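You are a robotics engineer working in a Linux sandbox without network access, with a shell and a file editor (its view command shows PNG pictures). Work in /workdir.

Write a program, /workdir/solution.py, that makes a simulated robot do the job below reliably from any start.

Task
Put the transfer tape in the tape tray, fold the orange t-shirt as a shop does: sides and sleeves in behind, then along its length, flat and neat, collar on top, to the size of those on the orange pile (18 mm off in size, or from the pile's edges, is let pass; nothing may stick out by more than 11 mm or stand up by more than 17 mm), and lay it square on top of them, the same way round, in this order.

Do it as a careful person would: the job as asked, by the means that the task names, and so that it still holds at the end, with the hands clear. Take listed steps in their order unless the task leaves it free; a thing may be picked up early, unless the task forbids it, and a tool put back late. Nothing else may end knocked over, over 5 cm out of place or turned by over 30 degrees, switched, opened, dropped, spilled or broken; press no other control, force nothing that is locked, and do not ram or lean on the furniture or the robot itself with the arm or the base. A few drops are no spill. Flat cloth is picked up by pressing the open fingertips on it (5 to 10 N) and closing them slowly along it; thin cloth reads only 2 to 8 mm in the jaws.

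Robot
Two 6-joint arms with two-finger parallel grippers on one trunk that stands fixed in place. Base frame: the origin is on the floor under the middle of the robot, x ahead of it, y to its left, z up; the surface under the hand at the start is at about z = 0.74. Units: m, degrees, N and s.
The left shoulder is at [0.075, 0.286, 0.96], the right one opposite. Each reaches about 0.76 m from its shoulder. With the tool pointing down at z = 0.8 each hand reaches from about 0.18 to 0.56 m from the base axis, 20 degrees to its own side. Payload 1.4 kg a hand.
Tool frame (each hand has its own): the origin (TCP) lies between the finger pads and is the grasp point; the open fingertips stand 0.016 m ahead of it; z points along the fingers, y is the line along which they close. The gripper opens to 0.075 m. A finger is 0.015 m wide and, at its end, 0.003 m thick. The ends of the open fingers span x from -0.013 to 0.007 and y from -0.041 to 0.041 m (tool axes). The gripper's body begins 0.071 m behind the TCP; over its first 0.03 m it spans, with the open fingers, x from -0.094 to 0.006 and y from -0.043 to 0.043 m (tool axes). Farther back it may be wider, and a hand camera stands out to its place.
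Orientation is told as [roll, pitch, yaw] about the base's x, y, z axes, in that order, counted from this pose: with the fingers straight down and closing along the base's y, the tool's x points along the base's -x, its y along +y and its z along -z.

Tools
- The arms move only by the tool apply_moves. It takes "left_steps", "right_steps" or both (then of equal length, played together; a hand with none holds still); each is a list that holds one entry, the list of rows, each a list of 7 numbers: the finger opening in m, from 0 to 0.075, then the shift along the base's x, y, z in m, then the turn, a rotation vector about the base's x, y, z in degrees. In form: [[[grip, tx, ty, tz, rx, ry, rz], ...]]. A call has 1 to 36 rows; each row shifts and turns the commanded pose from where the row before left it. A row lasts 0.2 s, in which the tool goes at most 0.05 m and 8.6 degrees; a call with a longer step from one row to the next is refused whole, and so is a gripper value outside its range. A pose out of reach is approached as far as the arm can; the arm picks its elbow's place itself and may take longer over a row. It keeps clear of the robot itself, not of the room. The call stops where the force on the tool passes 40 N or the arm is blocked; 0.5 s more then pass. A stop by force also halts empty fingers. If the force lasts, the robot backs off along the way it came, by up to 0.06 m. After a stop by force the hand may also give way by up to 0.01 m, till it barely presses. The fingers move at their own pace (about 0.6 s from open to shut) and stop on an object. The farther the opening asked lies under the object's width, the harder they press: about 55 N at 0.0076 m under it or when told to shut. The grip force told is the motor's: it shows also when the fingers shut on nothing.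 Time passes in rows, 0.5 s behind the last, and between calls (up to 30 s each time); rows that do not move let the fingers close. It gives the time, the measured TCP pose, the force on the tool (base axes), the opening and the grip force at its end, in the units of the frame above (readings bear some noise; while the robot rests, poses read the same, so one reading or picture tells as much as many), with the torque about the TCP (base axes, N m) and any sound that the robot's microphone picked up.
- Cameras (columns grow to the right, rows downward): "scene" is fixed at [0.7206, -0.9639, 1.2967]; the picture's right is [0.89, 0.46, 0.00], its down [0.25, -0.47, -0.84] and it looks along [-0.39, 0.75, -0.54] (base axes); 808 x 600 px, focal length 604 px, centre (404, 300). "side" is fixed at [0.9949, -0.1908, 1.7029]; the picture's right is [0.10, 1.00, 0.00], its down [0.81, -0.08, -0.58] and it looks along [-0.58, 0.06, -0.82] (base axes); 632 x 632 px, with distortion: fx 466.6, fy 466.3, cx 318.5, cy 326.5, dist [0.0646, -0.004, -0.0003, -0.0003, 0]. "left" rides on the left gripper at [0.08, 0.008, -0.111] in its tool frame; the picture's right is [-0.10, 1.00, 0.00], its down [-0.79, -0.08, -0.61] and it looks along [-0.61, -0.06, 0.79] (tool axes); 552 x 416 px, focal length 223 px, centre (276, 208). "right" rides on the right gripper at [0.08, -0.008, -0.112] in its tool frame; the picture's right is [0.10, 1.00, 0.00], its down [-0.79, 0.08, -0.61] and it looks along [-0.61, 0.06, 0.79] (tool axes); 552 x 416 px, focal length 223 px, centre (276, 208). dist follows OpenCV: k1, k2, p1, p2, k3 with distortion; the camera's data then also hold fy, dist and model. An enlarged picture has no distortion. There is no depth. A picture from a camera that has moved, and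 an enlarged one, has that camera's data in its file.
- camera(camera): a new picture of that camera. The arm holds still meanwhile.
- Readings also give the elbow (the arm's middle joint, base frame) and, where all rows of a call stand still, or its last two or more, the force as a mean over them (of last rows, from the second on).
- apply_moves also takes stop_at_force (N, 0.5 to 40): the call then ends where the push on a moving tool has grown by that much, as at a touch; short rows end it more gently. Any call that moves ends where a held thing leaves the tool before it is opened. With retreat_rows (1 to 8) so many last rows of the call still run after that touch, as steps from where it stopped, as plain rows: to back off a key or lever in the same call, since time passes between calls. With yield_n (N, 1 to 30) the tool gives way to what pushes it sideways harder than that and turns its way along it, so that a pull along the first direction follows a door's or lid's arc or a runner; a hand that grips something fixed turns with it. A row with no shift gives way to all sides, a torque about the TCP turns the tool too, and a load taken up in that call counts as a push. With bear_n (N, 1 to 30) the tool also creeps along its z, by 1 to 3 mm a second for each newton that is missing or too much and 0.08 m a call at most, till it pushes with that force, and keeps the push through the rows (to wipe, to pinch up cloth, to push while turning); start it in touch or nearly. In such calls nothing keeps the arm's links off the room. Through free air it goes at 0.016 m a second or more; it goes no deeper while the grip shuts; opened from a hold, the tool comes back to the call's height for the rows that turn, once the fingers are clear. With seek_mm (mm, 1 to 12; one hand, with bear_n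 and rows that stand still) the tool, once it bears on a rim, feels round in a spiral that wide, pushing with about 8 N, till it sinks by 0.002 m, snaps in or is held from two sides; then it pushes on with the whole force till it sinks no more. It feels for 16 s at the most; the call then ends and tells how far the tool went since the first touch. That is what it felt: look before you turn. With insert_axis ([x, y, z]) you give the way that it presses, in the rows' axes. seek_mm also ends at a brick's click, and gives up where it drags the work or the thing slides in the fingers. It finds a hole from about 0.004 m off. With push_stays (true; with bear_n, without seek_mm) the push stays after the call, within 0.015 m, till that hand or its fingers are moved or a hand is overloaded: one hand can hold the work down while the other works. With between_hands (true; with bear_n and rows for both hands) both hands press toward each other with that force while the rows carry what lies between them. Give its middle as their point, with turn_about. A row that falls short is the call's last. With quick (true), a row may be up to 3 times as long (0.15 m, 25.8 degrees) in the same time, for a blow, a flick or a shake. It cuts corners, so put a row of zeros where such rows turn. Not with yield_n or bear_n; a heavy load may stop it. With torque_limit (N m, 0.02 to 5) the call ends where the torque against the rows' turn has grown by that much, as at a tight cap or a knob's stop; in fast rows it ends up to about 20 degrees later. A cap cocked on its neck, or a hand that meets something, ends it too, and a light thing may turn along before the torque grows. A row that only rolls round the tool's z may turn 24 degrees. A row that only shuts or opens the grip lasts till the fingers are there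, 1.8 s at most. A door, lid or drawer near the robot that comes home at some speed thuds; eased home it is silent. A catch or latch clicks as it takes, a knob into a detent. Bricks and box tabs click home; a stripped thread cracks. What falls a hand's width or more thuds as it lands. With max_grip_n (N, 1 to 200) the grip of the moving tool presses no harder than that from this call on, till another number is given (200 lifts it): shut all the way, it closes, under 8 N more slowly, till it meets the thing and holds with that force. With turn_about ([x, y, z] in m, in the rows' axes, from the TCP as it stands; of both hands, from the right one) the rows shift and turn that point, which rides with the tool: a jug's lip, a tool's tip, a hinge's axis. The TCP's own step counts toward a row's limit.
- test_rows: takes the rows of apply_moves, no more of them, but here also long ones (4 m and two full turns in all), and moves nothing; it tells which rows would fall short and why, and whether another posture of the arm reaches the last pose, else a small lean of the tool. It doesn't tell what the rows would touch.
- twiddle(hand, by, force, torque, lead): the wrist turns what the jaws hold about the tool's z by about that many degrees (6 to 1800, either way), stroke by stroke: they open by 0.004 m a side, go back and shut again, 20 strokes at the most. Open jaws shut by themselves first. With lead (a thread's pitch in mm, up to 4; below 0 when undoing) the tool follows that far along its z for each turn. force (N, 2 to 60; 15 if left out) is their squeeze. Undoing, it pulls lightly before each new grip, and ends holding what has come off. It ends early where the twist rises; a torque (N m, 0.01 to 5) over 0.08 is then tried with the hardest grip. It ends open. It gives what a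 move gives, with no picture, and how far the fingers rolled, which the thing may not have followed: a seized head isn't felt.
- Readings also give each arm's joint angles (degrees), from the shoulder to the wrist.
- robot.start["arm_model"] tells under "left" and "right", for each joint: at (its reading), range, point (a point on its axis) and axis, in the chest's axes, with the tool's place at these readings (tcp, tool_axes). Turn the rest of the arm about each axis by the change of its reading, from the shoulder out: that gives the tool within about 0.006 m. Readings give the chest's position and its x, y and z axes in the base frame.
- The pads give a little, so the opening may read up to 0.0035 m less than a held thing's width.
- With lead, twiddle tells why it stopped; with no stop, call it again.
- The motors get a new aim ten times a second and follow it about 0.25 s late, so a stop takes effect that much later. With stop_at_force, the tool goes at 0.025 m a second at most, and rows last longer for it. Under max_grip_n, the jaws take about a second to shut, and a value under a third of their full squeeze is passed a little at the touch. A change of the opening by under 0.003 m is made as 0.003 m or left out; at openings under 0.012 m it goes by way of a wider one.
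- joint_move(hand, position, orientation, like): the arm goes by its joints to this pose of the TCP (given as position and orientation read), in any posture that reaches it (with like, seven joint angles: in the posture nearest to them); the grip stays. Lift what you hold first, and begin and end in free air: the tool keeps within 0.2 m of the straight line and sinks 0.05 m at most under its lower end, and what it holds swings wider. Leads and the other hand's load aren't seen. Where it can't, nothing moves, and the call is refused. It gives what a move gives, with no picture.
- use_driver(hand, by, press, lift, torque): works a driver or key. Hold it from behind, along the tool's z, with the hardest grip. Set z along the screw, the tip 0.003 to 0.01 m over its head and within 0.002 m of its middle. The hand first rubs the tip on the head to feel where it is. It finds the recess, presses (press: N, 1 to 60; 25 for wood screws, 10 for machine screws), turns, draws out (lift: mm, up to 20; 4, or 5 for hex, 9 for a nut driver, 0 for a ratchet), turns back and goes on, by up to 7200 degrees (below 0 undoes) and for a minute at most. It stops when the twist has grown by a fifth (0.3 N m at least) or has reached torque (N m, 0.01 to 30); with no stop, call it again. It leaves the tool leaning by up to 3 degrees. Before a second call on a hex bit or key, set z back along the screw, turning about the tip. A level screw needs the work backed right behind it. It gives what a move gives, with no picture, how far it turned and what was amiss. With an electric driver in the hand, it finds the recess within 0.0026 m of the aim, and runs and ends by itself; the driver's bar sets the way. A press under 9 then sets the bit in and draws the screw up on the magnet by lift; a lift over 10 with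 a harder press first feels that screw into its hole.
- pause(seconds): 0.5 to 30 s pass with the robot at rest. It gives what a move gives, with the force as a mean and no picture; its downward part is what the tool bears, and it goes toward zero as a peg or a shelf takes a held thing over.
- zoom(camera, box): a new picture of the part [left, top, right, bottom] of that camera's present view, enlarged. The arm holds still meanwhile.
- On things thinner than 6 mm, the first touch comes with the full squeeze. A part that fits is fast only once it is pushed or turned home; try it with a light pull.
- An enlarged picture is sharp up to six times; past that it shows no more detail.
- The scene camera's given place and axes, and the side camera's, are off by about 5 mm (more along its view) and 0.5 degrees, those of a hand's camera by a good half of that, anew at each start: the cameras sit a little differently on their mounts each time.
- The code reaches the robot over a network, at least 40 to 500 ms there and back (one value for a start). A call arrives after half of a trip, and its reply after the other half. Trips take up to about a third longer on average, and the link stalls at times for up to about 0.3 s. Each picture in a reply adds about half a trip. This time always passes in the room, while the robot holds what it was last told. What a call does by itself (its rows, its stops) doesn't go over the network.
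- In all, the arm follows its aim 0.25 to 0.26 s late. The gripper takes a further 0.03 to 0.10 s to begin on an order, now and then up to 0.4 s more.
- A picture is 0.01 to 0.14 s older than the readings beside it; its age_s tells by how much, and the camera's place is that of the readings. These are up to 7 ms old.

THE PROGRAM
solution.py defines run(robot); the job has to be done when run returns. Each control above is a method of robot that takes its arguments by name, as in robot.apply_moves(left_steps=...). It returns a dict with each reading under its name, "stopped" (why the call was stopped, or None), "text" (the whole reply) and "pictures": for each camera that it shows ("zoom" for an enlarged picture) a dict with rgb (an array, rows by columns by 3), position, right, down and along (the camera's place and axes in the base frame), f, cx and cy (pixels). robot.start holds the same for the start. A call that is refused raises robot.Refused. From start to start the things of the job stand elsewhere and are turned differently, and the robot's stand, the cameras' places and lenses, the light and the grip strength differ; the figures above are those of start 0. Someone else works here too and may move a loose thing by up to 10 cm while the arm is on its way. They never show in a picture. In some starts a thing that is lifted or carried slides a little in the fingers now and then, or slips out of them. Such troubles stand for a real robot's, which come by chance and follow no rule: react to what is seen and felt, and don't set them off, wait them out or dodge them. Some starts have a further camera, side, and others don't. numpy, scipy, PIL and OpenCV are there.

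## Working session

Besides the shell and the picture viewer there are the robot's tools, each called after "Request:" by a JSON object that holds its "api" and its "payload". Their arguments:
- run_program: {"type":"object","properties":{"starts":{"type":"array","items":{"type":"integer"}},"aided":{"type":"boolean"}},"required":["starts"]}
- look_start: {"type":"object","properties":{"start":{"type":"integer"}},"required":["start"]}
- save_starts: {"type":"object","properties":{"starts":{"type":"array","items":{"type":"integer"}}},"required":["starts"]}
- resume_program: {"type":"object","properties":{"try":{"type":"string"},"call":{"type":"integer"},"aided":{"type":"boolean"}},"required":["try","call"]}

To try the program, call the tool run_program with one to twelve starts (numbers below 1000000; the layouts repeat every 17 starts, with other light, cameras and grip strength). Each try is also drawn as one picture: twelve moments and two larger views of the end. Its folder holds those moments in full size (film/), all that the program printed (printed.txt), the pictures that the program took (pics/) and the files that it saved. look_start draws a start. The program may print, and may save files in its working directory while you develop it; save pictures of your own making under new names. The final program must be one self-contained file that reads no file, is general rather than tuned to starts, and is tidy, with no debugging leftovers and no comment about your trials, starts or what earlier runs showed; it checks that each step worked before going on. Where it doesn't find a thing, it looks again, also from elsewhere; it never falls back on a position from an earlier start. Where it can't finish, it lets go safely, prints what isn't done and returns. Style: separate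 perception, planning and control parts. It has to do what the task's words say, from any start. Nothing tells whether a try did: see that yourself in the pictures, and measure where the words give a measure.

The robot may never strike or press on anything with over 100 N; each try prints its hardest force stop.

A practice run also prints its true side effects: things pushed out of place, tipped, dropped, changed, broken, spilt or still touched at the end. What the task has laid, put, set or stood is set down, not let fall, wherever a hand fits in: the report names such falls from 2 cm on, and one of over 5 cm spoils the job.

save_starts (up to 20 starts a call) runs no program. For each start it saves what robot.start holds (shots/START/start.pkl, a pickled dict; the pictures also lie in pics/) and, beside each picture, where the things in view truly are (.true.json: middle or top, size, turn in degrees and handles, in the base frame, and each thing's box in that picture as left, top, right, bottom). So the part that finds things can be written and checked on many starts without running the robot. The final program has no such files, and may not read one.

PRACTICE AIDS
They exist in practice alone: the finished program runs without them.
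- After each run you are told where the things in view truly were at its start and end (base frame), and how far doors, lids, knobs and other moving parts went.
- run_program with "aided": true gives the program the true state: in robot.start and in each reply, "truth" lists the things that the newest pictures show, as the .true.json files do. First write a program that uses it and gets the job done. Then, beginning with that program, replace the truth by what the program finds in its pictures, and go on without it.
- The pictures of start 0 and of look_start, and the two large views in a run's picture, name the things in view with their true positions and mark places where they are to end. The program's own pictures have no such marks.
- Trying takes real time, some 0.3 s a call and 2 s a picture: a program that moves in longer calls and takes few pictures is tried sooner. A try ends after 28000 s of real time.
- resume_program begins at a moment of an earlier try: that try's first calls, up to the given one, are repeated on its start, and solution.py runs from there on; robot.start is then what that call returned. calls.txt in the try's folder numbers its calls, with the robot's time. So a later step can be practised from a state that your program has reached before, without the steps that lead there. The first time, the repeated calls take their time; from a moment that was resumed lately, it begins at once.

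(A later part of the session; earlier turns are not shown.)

```bash
cd /workdir/src; cat d_plan.py e_ctl.py
```

```text
# ---------------------------------------------------------------- planning

MOUNTING_PLATE = (np.array([0, 0, 0.875]), np.array([0.18, 0.44, 0.015]))
FAR_EDGE = 0.735
LINE_OF_SIGHT = unit(np.array([-0.3, 0, 1]))
HANDOVER = np.array([0.42, 0, CLOTH])
CARRY_HEIGHT = 0.04
SHIRT_MIDDLE = 0.23
HALF_LENGTH = 0.243
# Towed by a corner, a folded shirt follows like a trailer this long, askew by these angles on the table and the pile.
TRAILER, SKEW_ON_TABLE, SKEW_ON_PILE = 0.2, 38, 43
FRICTION_RADIUS = 0.095
# How a folded shirt is tugged at a corner: how far in the fingers pinch, how far off the diagonal they may pull,
# what the cloth takes up of the pull (along and across the shirt), and how likely the layers are to shift.
Corner = namedtuple('Corner', 'inset cone slack risk')
FOLD_CORNER = Corner((0.005, 0.017), 50, (-0.001, -0.001), 1)
HEM_CORNER = Corner((0.002, 0.017), 10, (-0.004, 0.004), 2)
CORNERS = (FOLD_CORNER, HEM_CORNER, HEM_CORNER, FOLD_CORNER)
# After a miss, a pinch is set this much farther in from the cloth's edge.
DEEPER = 0.003


def raised(pose, height):
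    return pose[0] + height * UP, pose[1]


def step_of(paths, index):
    return {hand: path[index] for hand, path in paths.items()}


def frames_between(start, pivot, place, heading, count=10):
    """The frames of cloth that is turned about a point of its axis while this moves to a place."""
    return [Frame(Frame(start.at(pivot) + share * (2 - share) * (place - start.at(pivot)), angle).at(-pivot), angle)
            for share in np.linspace(0, 1, count) for angle in [start.heading + share * wrap(heading - start.heading)]]


def under_mount(frame, shape):
    """How far a shape reaches in under the plate that the arms stand on."""
    points, (front, side, _) = frame.world(rim(shape)), MOUNTING_PLATE[1]
    return (front - points[np.abs(points[:, 1]) < side, 0]).max(initial=0)


class Planner:
    """Finds poses and paths within the arms' range and clear of the robot, the pile and the tray."""

    def __init__(self, arms):
        self.arms = arms
        self.pile = self.tray = None

    def boxes(self):
        return [box for box in (self.pile, self.tray) if box]

    def faults(self, tips, axes):
        """For each step of a path, how far it leaves the arms' range or comes too near to something."""
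        found, balls = [], {}
        for hand in tips:
            beyond, balls[hand] = self.arms[hand].posture(tips[hand], axes[hand])
            x, z = balls[hand][..., 0], balls[hand][..., 2]
            plate = length(np.maximum(np.abs(balls[hand] - MOUNTING_PLATE[0]) - MOUNTING_PLATE[1], 0))
            column = length(np.maximum(np.abs(balls[hand] - self.arms[hand].base) - 0.04 * UP, 0))
            room = np.min([z - TABLE] + [np.hypot(np.maximum(outside(balls[hand], box), 0), np.maximum(z - box.top, 0))
                                         for box in self.boxes()], 0)
            found += [beyond, 500 * (BALL_RADII + 0.016 - plate), 500 * (BALL_RADII + 0.07 - column)[:, :10],
                      500 * (BALL_RADII + 0.008 - room)[:, 1:], 500 * (BALL_RADII + x - FAR_EDGE)]
        if len(tips) == 2:
            gaps = length(balls['left'][:, :, None] - balls['right'][:, None]) - BALL_RADII[:, None] - BALL_RADII
            found.append(500 * (0.028 - gaps.min(2)))
        return np.maximum(np.hstack(found), 0)

    def worst_faults(self, hand, tips, axes):
        return self.faults({hand: tips}, {hand: axes}).max(1)

    def eased(self, paths, level=(), fixed=()):
        """Leans and turns the tools as little as it takes to make the fingertips' paths possible.

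        At the steps in `level` both fingertips of a hand stay equally high; those in `fixed` stay as they are.
        """
        hands = list(paths)
        count = len(paths[hands[0]])
        tips = {hand: np.array([tip for tip, _ in paths[hand]]) for hand in hands}
        wanted = {hand: np.array([axes for _, axes in paths[hand]]) for hand in hands}
        levelled, free = np.zeros((count, 1)), np.ones((count, 1))
        levelled[list(level)], free[list(fixed)] = 40, 0

        def turned(changes):
            return {hand: turn(change * FLAT) @ turn(change * UP) @ wanted[hand]
                    for hand, change in zip(hands, np.hsplit(changes * free, len(hands)))}

        def costs(x):
            changes = x.reshape(count, -1)
            axes = turned(changes)
            return np.hstack([levelled * np.array([axes[hand][:, 2, 1] for hand in hands]).T,
                              changes * np.tile([1, 1, 2.5], len(hands)) / 30,
                              np.diff(changes * free, axis=0, prepend=(changes * free)[:1]) / 15,
                              self.faults(tips, axes)]).ravel()

        x = np.zeros(count * 3 * len(hands))
        if self.faults(tips, wanted).max() > 0:
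            block = np.ones((len(costs(x)) // count, 3 * len(hands)))
            x = least_squares(costs, x, jac_sparsity=kron(diags([1., 1.], [0, -1], (count, count)), block),
                              x_scale=10., ftol=1e-4, max_nfev=150).x
        axes = turned(x.reshape(count, -1))
        self.last = (self.faults(tips, axes).max(), np.abs(x.reshape(count, -1)).max(0).round())  # DEV
        return {hand: list(zip(tips[hand], axes[hand])) for hand in hands}

    def swing(self, starts, goals, clearance, count=7):
        """Ways through free air round the arms' bases, with a clearance over what lies beneath them."""
        def polar(base, tip, axes):
            azimuth = heading_of(tip - base)
            lean = unit(np.cross(axes[:, 2], UP)) * np.degrees(np.arccos(np.clip(-axes[2, 2], -1, 1)))
            twist = wrap(heading_of(-(turn(-lean) @ axes)[:, 0]) - azimuth)
            return np.r_[length((tip - base) * FLAT), azimuth, max(tip[2], TABLE + clearance), twist, lean]

        paths = {}
        for hand, goal in goals.items():
            base, paths[hand] = self.arms[hand].base, [starts[hand]]
            for reach, azimuth, z, twist, *lean in np.linspace(polar(base, *starts[hand]), polar(base, *goal), count):
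                tip = base + reach * toward(azimuth)
                z = max([z] + [box.top + clearance for box in self.boxes() if outside(tip, box) < 0.06])
                paths[hand].append((at_height(tip, z), turn(lean) @ tool(azimuth + twist)))
            paths[hand].append(goal)
        return {hand: path[1:] for hand, path in self.eased(paths, fixed=[0, -1]).items()}

    def rest_pose(self, hand):
        return at_height(self.arms[hand].base + [0.28, 0.06 * SIDE[hand], 0], 0.9), tool(-50 * SIDE[hand])

    def view_pose(self, hand, target, distance, twist=0., slant=(0., 0.), divide=None, floor=0.83):
        """A pose from which the camera sees the target, on the hand's own side of y = divide.

        The twist of the tool and the slant of the look (outward, inward to the other arm) are wishes,
        counted from the arm's line and mirrored for the right hand.
        """
        arm, side = self.arms[hand], SIDE[hand]
        azimuth = heading_of(target - arm.base)
        out, left = toward(azimuth), toward(azimuth + 90)
        twists, outward, leftward, scales = np.array(list(product(
            range(-105, 106, 15), range(-21, 57, 7), range(-30, 31, 10), (1, 0.85, 0.7)))).T
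        axes = turn(leftward[:, None] * out - outward[:, None] * left) @ turn(twists[:, None] * UP) @ tool(azimuth)
        sight = axes @ LINE_OF_SIGHT
        tips = target - distance * scales[:, None] * sight - axes @ CAMERA
        wished = turn(-side * slant[1] * out - slant[0] * left) @ -UP
        cost = (np.abs(twists - side * twist) / 60 + 4 * length(sight - wished) + 4 * (1 - scales)
                + 5 * self.worst_faults(hand, tips, axes) + 500 * np.maximum(floor - tips[:, 2], 0))
        if divide is not None:
            over = side * (divide - arm.posture(tips, axes)[1][..., 1]) + BALL_RADII + 0.015
            cost += 500 * np.maximum(over.max(1), 0)
        return tips[cost.argmin()], axes[cost.argmin()]

    def roll_grips(self, hand, places):
        """Poses that hold the roll at the places, all with the least lean that reaches them, or None."""
        twists, options = np.arange(-100, 101, 10), []
        for lean in range(0, 57, 4):
            poses, total = [], lean / 20
            for place in places:
                yaws = heading_of(place - self.arms[hand].base) + twists
                axes = np.array([tool(yaw, lean, yaw) for yaw in yaws])
                tips = place + (0.009 + lean / 20000) * UP + 0.008 * axes[..., 2] * FLAT
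                fingers = tips + np.array([-0.045, 0.045])[:, None, None] * axes[..., 1]
                cost = np.abs(twists) / 90 + 500 * np.maximum(0.012 - outside(fingers, self.pile).min(0), 0)
                cost += sum(5 * self.worst_faults(hand, tips + rise * UP, axes) for rise in (0, CARRY_HEIGHT))
                poses.append((tips[cost.argmin()], axes[cost.argmin()]))
                total += cost.min()
            options.append((total, poses))
        total, poses = min(options, key=lambda option: option[0])
        return poses if total < 12 else None

    def crowding(self, frames, outline):
        """How much cloth that passes through the frames would rub on the pile or the tray, or leave the table."""
        points = np.array([frame.world(rim(outline)) for frame in frames])
        room = np.min([outside(points, box) for box in self.boxes()] + [FAR_EDGE - points[..., 0]], 0).min(1)
        return (np.maximum(0.03 - room, 0) ** 2).sum() / 0.01 ** 2

    def slide(self, frames, contacts):
        """Paths of fingertips that bear on the cloth at (u, v, yaw), and draw it taut, while it passes through the frames."""
        middle, paths = np.mean(list(contacts.values()), 0)[:2], {}
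        for hand, (*spot, yaw) in contacts.items():
            paths[hand] = [(frame.at(*spot + 0.006 * min(1, step / 3) * unit(spot - middle)), tool(frame.heading + yaw))
                           for step, frame in enumerate(frames)]
        return self.eased(paths, level=range(len(frames)))

    def spin(self, shirt):
        """Turns the flat shirt to lie across the robot's front, collar to the right."""
        options = [frames_between(shirt.frame, SHIRT_MIDDLE, np.array([0.4, y, CLOTH]), 95)
                   for y in np.arange(-0.14, 0.15, 0.01)]
        frames = min(options, key=lambda frames: self.crowding(frames + 3 * frames[-1:], SHIRT)
                     + 20 * abs(frames[-1].at(SHIRT_MIDDLE)[1]))
        return self.slide(frames, {'left': (0.36, 0.125, -35), 'right': (0.075, -0.15, -65)}), frames[-1]

    def flip(self, shirt, fold):
        """Lifts the shirt by the line of its far fold and lays it face down, that fold next to the robot."""
        laid = Frame([0.195 + fold, shirt.at(SHIRT_MIDDLE)[1] - SHIRT_MIDDLE], 90)
        paths = {}
        for hand, u in (('left', 0.45), ('right', 0.05)):
            start, end = shirt.at(u, -fold - 0.003), laid.at(u + 0.004 * SIDE[hand], fold)
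            top = np.array([0.62, end[1], CLOTH + 0.385])
            tips = [start + share * (top - start) * [share, share, 1] for share in (0, 0.08, 0.3, 0.55, 0.8, 1)]
            tips += [end + 0.01 * UP + share * (top - end - 0.01 * UP) for share in (0.85, 0.65, 0.45, 0.27, 0.12, 0)]
            yaws = np.interp(range(12), [0, 5], [shirt.heading - 90, 0]) - 90 * SIDE[hand]
            leans = np.interp(range(12), [7, 11], [0, 25])
            paths[hand] = [(tip, tool(yaw, lean, 180)) for tip, yaw, lean in zip(tips, yaws, leans)]
        return self.eased(paths, level=[0]), laid

    def fold_over(self, fold, grips):
        """Arches from points, gripped at a yaw that changes on the way, over a line at a distance from the fold."""
        paths = {}
        for hand, (start, width, first, last, lean, height) in grips.items():
            radius = -fold.local(start)[1] - width - 0.015
            paths[hand] = [(start + radius * (1 - np.cos(angle)) * fold.across
                            + (0.55 * radius * np.sin(angle) + height * min(1, angle)) * UP,
                            tool(fold.heading + np.interp(angle, [0.4, 2.6], [first, last]),
                                 lean * angle / np.pi, fold.heading + 90))
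                           for angle in np.radians([0, 25, 60, 90, 120, 150, 180])]
        return self.eased(paths, level=[0])

    def side_fold(self, fold, hem_corner, cuff, width, deeper):
        """Folds the second side in by the hem's corner and the sleeve's tip; a little narrower at the sleeve."""
        tip = cuff.at(0.023 + deeper, 0.017 + deeper)
        yaw = min(range(0, -36, -5), key=lambda yaw: -yaw / 5 + self.worst_faults(
            'right', tip[None], tool(fold.heading + yaw, 15, fold.heading + yaw)[None])[0])
        log('   sleeve yaw', yaw)  # DEV
        return self.fold_over(fold, {
            'left': (hem_corner + (0.015 + deeper) * (fold.across - fold.along), width, -180, -180, 0, 0.018),
            'right': (tip, width - 0.005, yaw, yaw / 2, 15, 0.027)})

    def strip_slide(self, strip):
        """Turns the strip to where both hands can fold it along its length."""
        options = []
        for heading, y in product(range(36, 61, 4), np.arange(-0.26, 0.05, 0.015)):
            fold = Frame([0.25, y], heading)
            frames = frames_between(strip.frame, 0.35, fold.at(0.41), heading)
            options.append((self.crowding(frames + 3 * [frames[-1], fold], strip.shape)
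                            + (abs(y + 0.17) / 0.05) ** 2 + (abs(heading - 42) / 10) ** 2, frames))
        cost, frames = min(options, key=lambda option: option[0])
        self.cost = cost  # DEV
        return self.slide(frames, {'left': (0.4, 0, -90), 'right': (0.05, 0, -90)}), frames[-1]

    def shoulders(self, frame, grips, steps, level=()):
        """Paths of the hands that hold the shoulders, through steps of (advance, height, lean)."""
        return self.eased({hand: [(frame.at(u + advance, v - 0.003 * SIDE[hand] * (height > 0)) + height * UP,
                                   turn(lean * frame.across) @ tool(frame.heading - 90 - 25 * SIDE[hand]))
                                  for advance, height, lean in steps] for hand, (u, v) in grips.items()}, level)

    def collar_lift(self, strip, grips):
        """Lifts the strip by its shoulders, which draws the hem nearer."""
        return self.shoulders(strip, grips, [(0, 0, 0), (0, 0.03, 0), (-0.012, 0.12, 0), (-0.04, 0.21, 0),
                                             (-0.08, 0.265, 0)], [0])

    def collar_lay(self, hem, grips):
        """Lays the lifted shoulders on the hem (a frame at its middle), the collar flush with it."""
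        return self.shoulders(hem, {hand: (-u - V['short'], v) for hand, (u, v) in grips.items()},
                              [(-0.19, 0.165, 0), (-0.13, 0.145, 7), (-0.065, 0.1, 13), (-0.015, 0.05, 20),
                               (0, V['high'] + 0.006, 20), (0, V['high'], 20)])

    def packet_slide(self, packet):
        """Brings the folded shirt to where its way onto the pile begins."""
        pile = self.pile.frame
        options = [frames_between(packet.frame, 0, pile.at(0.155 - back, 0.36), pile.heading + 45)
                   for back in np.arange(0, 0.1, 0.01)]
        frames = min(options, key=lambda frames: self.crowding(frames[-1:], footprint(packet))
                     + 100 * length(frames[-1].origin - options[0][-1].origin))
        return self.slide(frames, {'right': (0, 0, -45)}), frames[-1]

    def berth(self, packet):
        """Where the folded shirt belongs: on the pile, a little way out where its fold would touch the robot's mount."""
        pile = self.pile.frame
        return Frame(pile.at(np.clip(under_mount(pile, packet.shape) - 0.004, 0, 0.008)), pile.heading)

    def drag(self, packet, deeper, count=16):
        """Tows the folded shirt by the right end of its fold up onto the pile, so that it ends in line with it."""
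        grip, top = corners_of(packet.shape)[0] + [0.005 + deeper, 0.016 + deeper], self.pile.top
        log('   trailer %.1f' % heading_of(-grip))  # DEV
        goal = self.berth(packet)
        first, last = toward(packet.frame.heading + SKEW_ON_TABLE), toward(goal.heading + SKEW_ON_PILE)
        start, end = packet.frame.at(*grip) + TRAILER * first, goal.at(*grip + [0.004, 0]) + TRAILER * last
        way = length(end - start)
        knots = np.array([start, start - 0.3 * way * first, end + 0.45 * way * last, end])
        t = np.linspace(0, 1, count)[:, None]
        axle = np.hstack([(1 - t) ** 3, 3 * t * (1 - t) ** 2, 3 * t ** 2 * (1 - t), t ** 3]) @ knots
        ahead = unit(np.hstack([(1 - t) ** 2, 2 * t * (1 - t), t ** 2]) @ np.diff(knots, axis=0))
        tips = axle + TRAILER * ahead
        gone = np.r_[0, np.cumsum(length(np.diff(tips, axis=0)))]
        tips[:, 2] = np.interp(gone, [0, 0.07, gone[-1] - 0.08, gone[-1]], [CLOTH, top + 0.06, top + 0.06, top + 0.018])
        yaws = heading_of(-ahead) - SKEW_ON_TABLE - 90
        return self.eased({'right': [(tip, tool(yaw)) for tip, yaw in zip(tips, yaws)]}, level=[0])

    def deviation(self, packet):
        """How far the edges of the shirt on the pile lie from where they belong."""
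        outline = footprint(self.pile)
        return max(np.abs(self.berth(packet).local(packet.frame.world(outline)) - outline).max(),
                   under_mount(packet.frame, packet.shape))

    def tug(self, packet, corners, misses):
        """The largest of the outward pulls at corners that together square the shirt on the pile, or None.

        A corner is left alone where it is out of reach, and is shunned after misses at it.
        """
        frame, goal, yaw = packet.frame, self.berth(packet), packet.frame.heading - 90
        leans = np.arange(-35, 26, 5)
        leaning = np.array([tool(yaw, lean, yaw) for lean in leans])
        grips, pulls, effects = {}, [], []
        for index, (corner, kind, diagonal) in enumerate(zip(corners, CORNERS, DIAGONALS)):
            inset = np.add(kind.inset, DEEPER * misses[index])
            tip = at_height(corner - inset * diagonal @ frame.axes, self.pile.top + 0.012)
            awkward = self.worst_faults('right', np.tile(tip, (len(leans), 1)), leaning) + np.abs(leans) / 60
            log('   corner', index, tip, awkward.min().round(1))  # DEV
            if awkward.min() > 10:
                continue
            grips[index], lever = (tip, leaning[awkward.argmin()]), (tip - frame.origin) * FLAT
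            for angle in range(-kind.cone, kind.cone + 1, 10):
                shift = toward(heading_of(lever) + angle)
                spin = np.cross(lever, shift) / FRICTION_RADIUS ** 2
                pulls.append(np.outer(np.arange(4) == index, shift + np.cross(spin, lever)))
                effort = 0.1 * (kind.risk + misses[index] + awkward.min() / 2) * length(pulls[-1][index])
                effects.append([*goal.axes @ shift, CORNER_RADIUS * spin[2], effort])
        if not grips:
            return None
        wanted = [*-goal.local(frame.origin), CORNER_RADIUS * np.radians(wrap(goal.heading - frame.heading)), 0]
        ways = np.tensordot(nnls(np.transpose(effects), wanted)[0], pulls, 1)
        best = length(ways).argmax()
        log('   tug at', best, goal.local(grips.get(best, [UP])[0]), 'by', (1000 * ways @ goal.axes.T).round().astype(int).tolist())  # DEV
        if length(ways[best]) < 0.005:
            return None
        (tip, axes), inward = grips[best], -DIAGONALS[best, 0] * frame.along
        end = tip + ways[best] + CORNERS[best].slack * DIAGONALS[best] @ frame.axes
        path = [tip, tip + 0.014 * UP + 0.008 * inward, end + 0.014 * UP, end + 0.006 * UP]
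        return self.eased({'right': [(point, axes) for point in path]}, level=range(len(path))), inward, best

# ---------------------------------------------------------------- control

ROW_TIME = 0.2
WIDE_OPEN = 0.075
DOWNWARD = [0, 0, -1]
CLEARANCE = 0.1
HOVER_HEIGHT = 0.06
# What the fingers read on a pleat of one layer of cloth, and on one of the shirt's front and back together.
THIN_PINCH, THICK_PINCH = 0.0014, 0.0025


class Hands:
    """Moves both hands in true poses, and takes their pictures."""

    def __init__(self, robot):
        self.robot, self.reply = robot, robot.start
        chest, axes = np.array(robot.start['chest position']), np.array(robot.start['chest axes'])
        self.arms = {}
        for hand in HANDS:
            joints = np.array(robot.start['arm_model'][hand]['point']) @ axes + chest
            self.arms[hand] = Arm(at_height(joints[0], joints[1][2]))
        self.planner = Planner(self.arms)
        self.opening = dict.fromkeys(HANDS, WIDE_OPEN)

    def reading(self, hand):
        axes = Rotation.from_euler('xyz', self.reply[hand + '_orientation'], degrees=True).as_matrix() @ tool(0)
        return np.array(self.reply[hand + '_position']) + axes @ FINGERTIP, axes

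    def pose(self, hand):
        return self.arms[hand].true_pose(self.reading(hand))

    def gap(self, hand):
        return self.reply[hand + '_finger_gap']

    def look(self, hands):
        """A picture of each hand's camera, once the arms have come to rest."""
        for _ in range(4):
            before = [self.reading(hand)[0] for hand in hands]
            self.reply = self.robot.pause(seconds=0.5)
            if length(np.array([self.reading(hand)[0] for hand in hands]) - before).max() < 0.001:
                break
        return [View(self.picture(hand), self.arms[hand], self.reading(hand), self.gap(hand)) for hand in hands]

    def picture(self, hand):
        return self.robot.camera(camera=hand)['pictures'][hand]

    def send(self, rows, **options):
        for first in range(0, max(map(len, rows.values())), 36):
            steps = {hand + '_steps': [np.array(part[first:first + 36], float).tolist()] for hand, part in rows.items()}
            self.reply = self.robot.apply_moves(**steps, **options)
            if self.reply['stopped']:
                break
        self.opening.update({hand: part[-1][0] for hand, part in rows.items()})

    def grip(self, hands, *openings, **options):
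        self.send({hand: [[opening] + [0] * 6 for opening in openings] for hand in hands}, **options)

    def follow(self, paths, speed, opening=None, since=None, **options):
        """Goes through the poses, from where the hands are or by the steps from the poses in `since`."""
        aims = {hand: [self.arms[hand].reading_for(since[hand]) if since else self.reading(hand)]
                + [self.arms[hand].reading_for(pose) for pose in path] for hand, path in paths.items()}
        places = {hand: np.array([tip - axes @ FINGERTIP for tip, axes in aim]) for hand, aim in aims.items()}
        turns = {hand: Rotation.from_matrix([axes for _, axes in aim]) for hand, aim in aims.items()}
        times = np.max([np.maximum(length(np.diff(places[hand], axis=0)) / speed,
                                   np.degrees((turns[hand][1:] * turns[hand][:-1].inv()).magnitude()) / 42)
                        for hand in paths], 0)
        clock = np.r_[0, np.cumsum(times + 1e-6)]
        ticks = np.linspace(0, clock[-1], int(np.ceil(clock[-1] / ROW_TIME)) + 1)
        rows = {}
        for hand in paths:
            shifts = np.diff([np.interp(ticks, clock, line) for line in places[hand].T]).T
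            tools = Slerp(clock, turns[hand])(ticks)
            rows[hand] = np.c_[np.full(len(shifts), self.opening[hand] if opening is None else opening),
                               shifts, (tools[1:] * tools[:-1].inv()).as_rotvec(degrees=True)]
        self.send(rows, **options)

    def off(self, goals):
        return max(length(self.pose(hand)[0] - goal[0]) for hand, goal in goals.items())

    def settle(self, goals, tolerance=0.002):
        """Makes up for what the soft joints fall short of a pose; tells whether the hands are near it."""
        for share in (1, 1, 0.6):
            if self.off(goals) > tolerance:
                self.follow({hand: [(share * tip + (1 - share) * self.pose(hand)[0], axes)]
                             for hand, (tip, axes) in goals.items()}, 0.08)
        log('   unsettled', *[(1000 * (self.pose(h)[0] - p[0])).round(1) for h, p in goals.items()]) if self.off(goals) > 0.006 else 0  # DEV
        return self.off(goals) < 0.015

    def swing(self, goals, opening=None, clearance=CLEARANCE, speed=0.24):
        self.follow(self.planner.swing({hand: self.pose(hand) for hand in goals}, goals, clearance), speed, opening)
        return self.off(goals) < 0.035

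    def rest(self, hands):
        for hand in hands:
            if self.off({hand: self.planner.rest_pose(hand)}) > 0.035:
                self.swing({hand: self.planner.rest_pose(hand)})

    def travel(self, goals, opening):
        """Goes through free air; where that is held up, one hand after the other, by way of their rests."""
        if not self.swing(goals, opening):
            log('   travel held up', self.off(goals))  # DEV
            self.rest(HANDS)
            if not all([self.swing({hand: goal}, opening) for hand, goal in goals.items()]):
                raise Mishap('a hand does not get to its place')

    def hover(self, poses, opening):
        self.travel({hand: raised(pose, HOVER_HEIGHT) for hand, pose in poses.items()}, opening)

    def bear(self, hands, force):
        """Lets the hands sink till they bear on something with this force."""
        self.send({hand: [[self.opening[hand]] + [0] * 6] * 6 for hand in hands}, bear_n=force, insert_axis=DOWNWARD)

    def press(self, poses, force):
        """Sets the open fingertips down at the poses and bears on them."""
        self.settle({hand: raised(pose, 0.032) for hand, pose in poses.items()}, 0.004)
        if not self.settle({hand: raised(pose, 0.01) for hand, pose in poses.items()}):
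            raise Mishap('a hand does not get to its place')
        log('   over', *[(1000 * (self.pose(h)[0] - p[0])).round(1) for h, p in poses.items()])  # DEV
        self.bear(poses, force)
        log('   bear', *[(1000 * (self.pose(h)[0] - p[0])).round(1) for h, p in poses.items()])  # DEV

    def slide(self, paths):
        """Takes the cloth along under the open fingertips."""
        self.press(step_of(paths, 0), 4)
        self.follow(step_of(paths, slice(1, None)), 0.09, since=step_of(paths, 0), bear_n=4, insert_axis=DOWNWARD)
        log('   slid', *[(1000 * (self.pose(h)[0] - p[-1][0])).round(1) for h, p in paths.items()])  # DEV
        self.follow({hand: [(at_height(path[-1][0], self.pose(hand)[0][2]), path[-1][1])] for hand, path in paths.items()},
                    0.05, bear_n=4, insert_axis=DOWNWARD)
        self.withdraw(paths)

    def pinch(self, poses, thickness, creep=np.zeros(3)):
        """Pinches up at least this thickness of cloth and lifts it a little; the hands shift by `creep` while the fingers shut."""
        self.press(poses, 8)
        openings = [*np.arange(max(self.opening[hand] for hand in poses) - 0.01, 0.0115, -0.01), 0]
        step = creep / len(openings) - 1e-4 * UP
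        self.send({hand: [[opening, *step, 0, 0, 0] for opening in openings] for hand in poses})
        log('   shut', *[(1000 * (self.pose(h)[0] - p[0])).round(1) for h, p in poses.items()], [self.gap(h) for h in poses])  # DEV
        self.follow({hand: [raised(self.pose(hand), 0.025)] for hand in poses}, 0.1)
        log('   lift', *[(1000 * (self.pose(h)[0] - p[0])).round(1) for h, p in poses.items()], [self.gap(h) for h in poses])  # DEV
        if min(map(self.gap, poses)) < thickness:
            raise Mishap('the cloth cannot be pinched up')

    def carry(self, paths, speed):
        """Takes pinched cloth along the paths; where the arms are held up, on from the next step."""
        done, count = 1, max(map(len, paths.values()))
        while done < count:
            self.follow(step_of(paths, slice(done, None)), speed)
            log('   carried', *[(1000 * (self.pose(h)[0] - p[-1][0])).round(1) for h, p in paths.items()], [self.gap(h) for h in paths])  # DEV
            done += 1 + np.argmin([self.off(step_of(paths, index)) for index in range(done, count)])
            if not self.holds_cloth(paths) and done < count / 2:
                self.follow(step_of(paths, slice(done - 1, 0, -1)), speed)
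                raise Mishap('the cloth slipped from the fingers')

    def holds_cloth(self, hands):
        return min(map(self.gap, hands)) > THIN_PINCH / 2

    def stroke_out(self, ends, way):
        """Lets go low over the cloth and moves on, so that the pinched ends lie down flat."""
        self.settle(ends)
        self.grip(ends, 0.02)
        self.follow(self.planner.eased({hand: [(tip + share * way, axes) for share in (0.5, 1)]
                                        for hand, (tip, axes) in ends.items()}), 0.06)
        self.withdraw(ends)

    def let_go(self):
        """Sets down whatever the hands have shut on, and opens them."""
        tips = {hand: self.pose(hand)[0] for hand in HANDS if self.opening[hand] == 0}
        if tips:
            floors = {hand: max([CLOTH] + [box.top for box in self.planner.boxes() if outside(tip, box) < 0.02])
                      for hand, tip in tips.items()}
            self.follow({hand: [(at_height(tip, floors[hand] + 0.01), self.pose(hand)[1])] for hand, tip in tips.items()}, 0.08)
            self.release(tips, min(max(map(self.gap, tips)) + 0.02, WIDE_OPEN))

    def holds_roll(self, hand):
        return 0.03 < self.gap(hand) < 0.06

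    def withdraw(self, hands, distance=0.045):
        poses = {hand: self.pose(hand) for hand in hands}
        self.follow({hand: [(tip + distance * unit(UP - 2 * axes[:, 2]), axes)] for hand, (tip, axes) in poses.items()}, 0.12)

    def release(self, hands, opening=0.022, **options):
        self.grip(hands, opening, **options)
        self.withdraw(hands)
```

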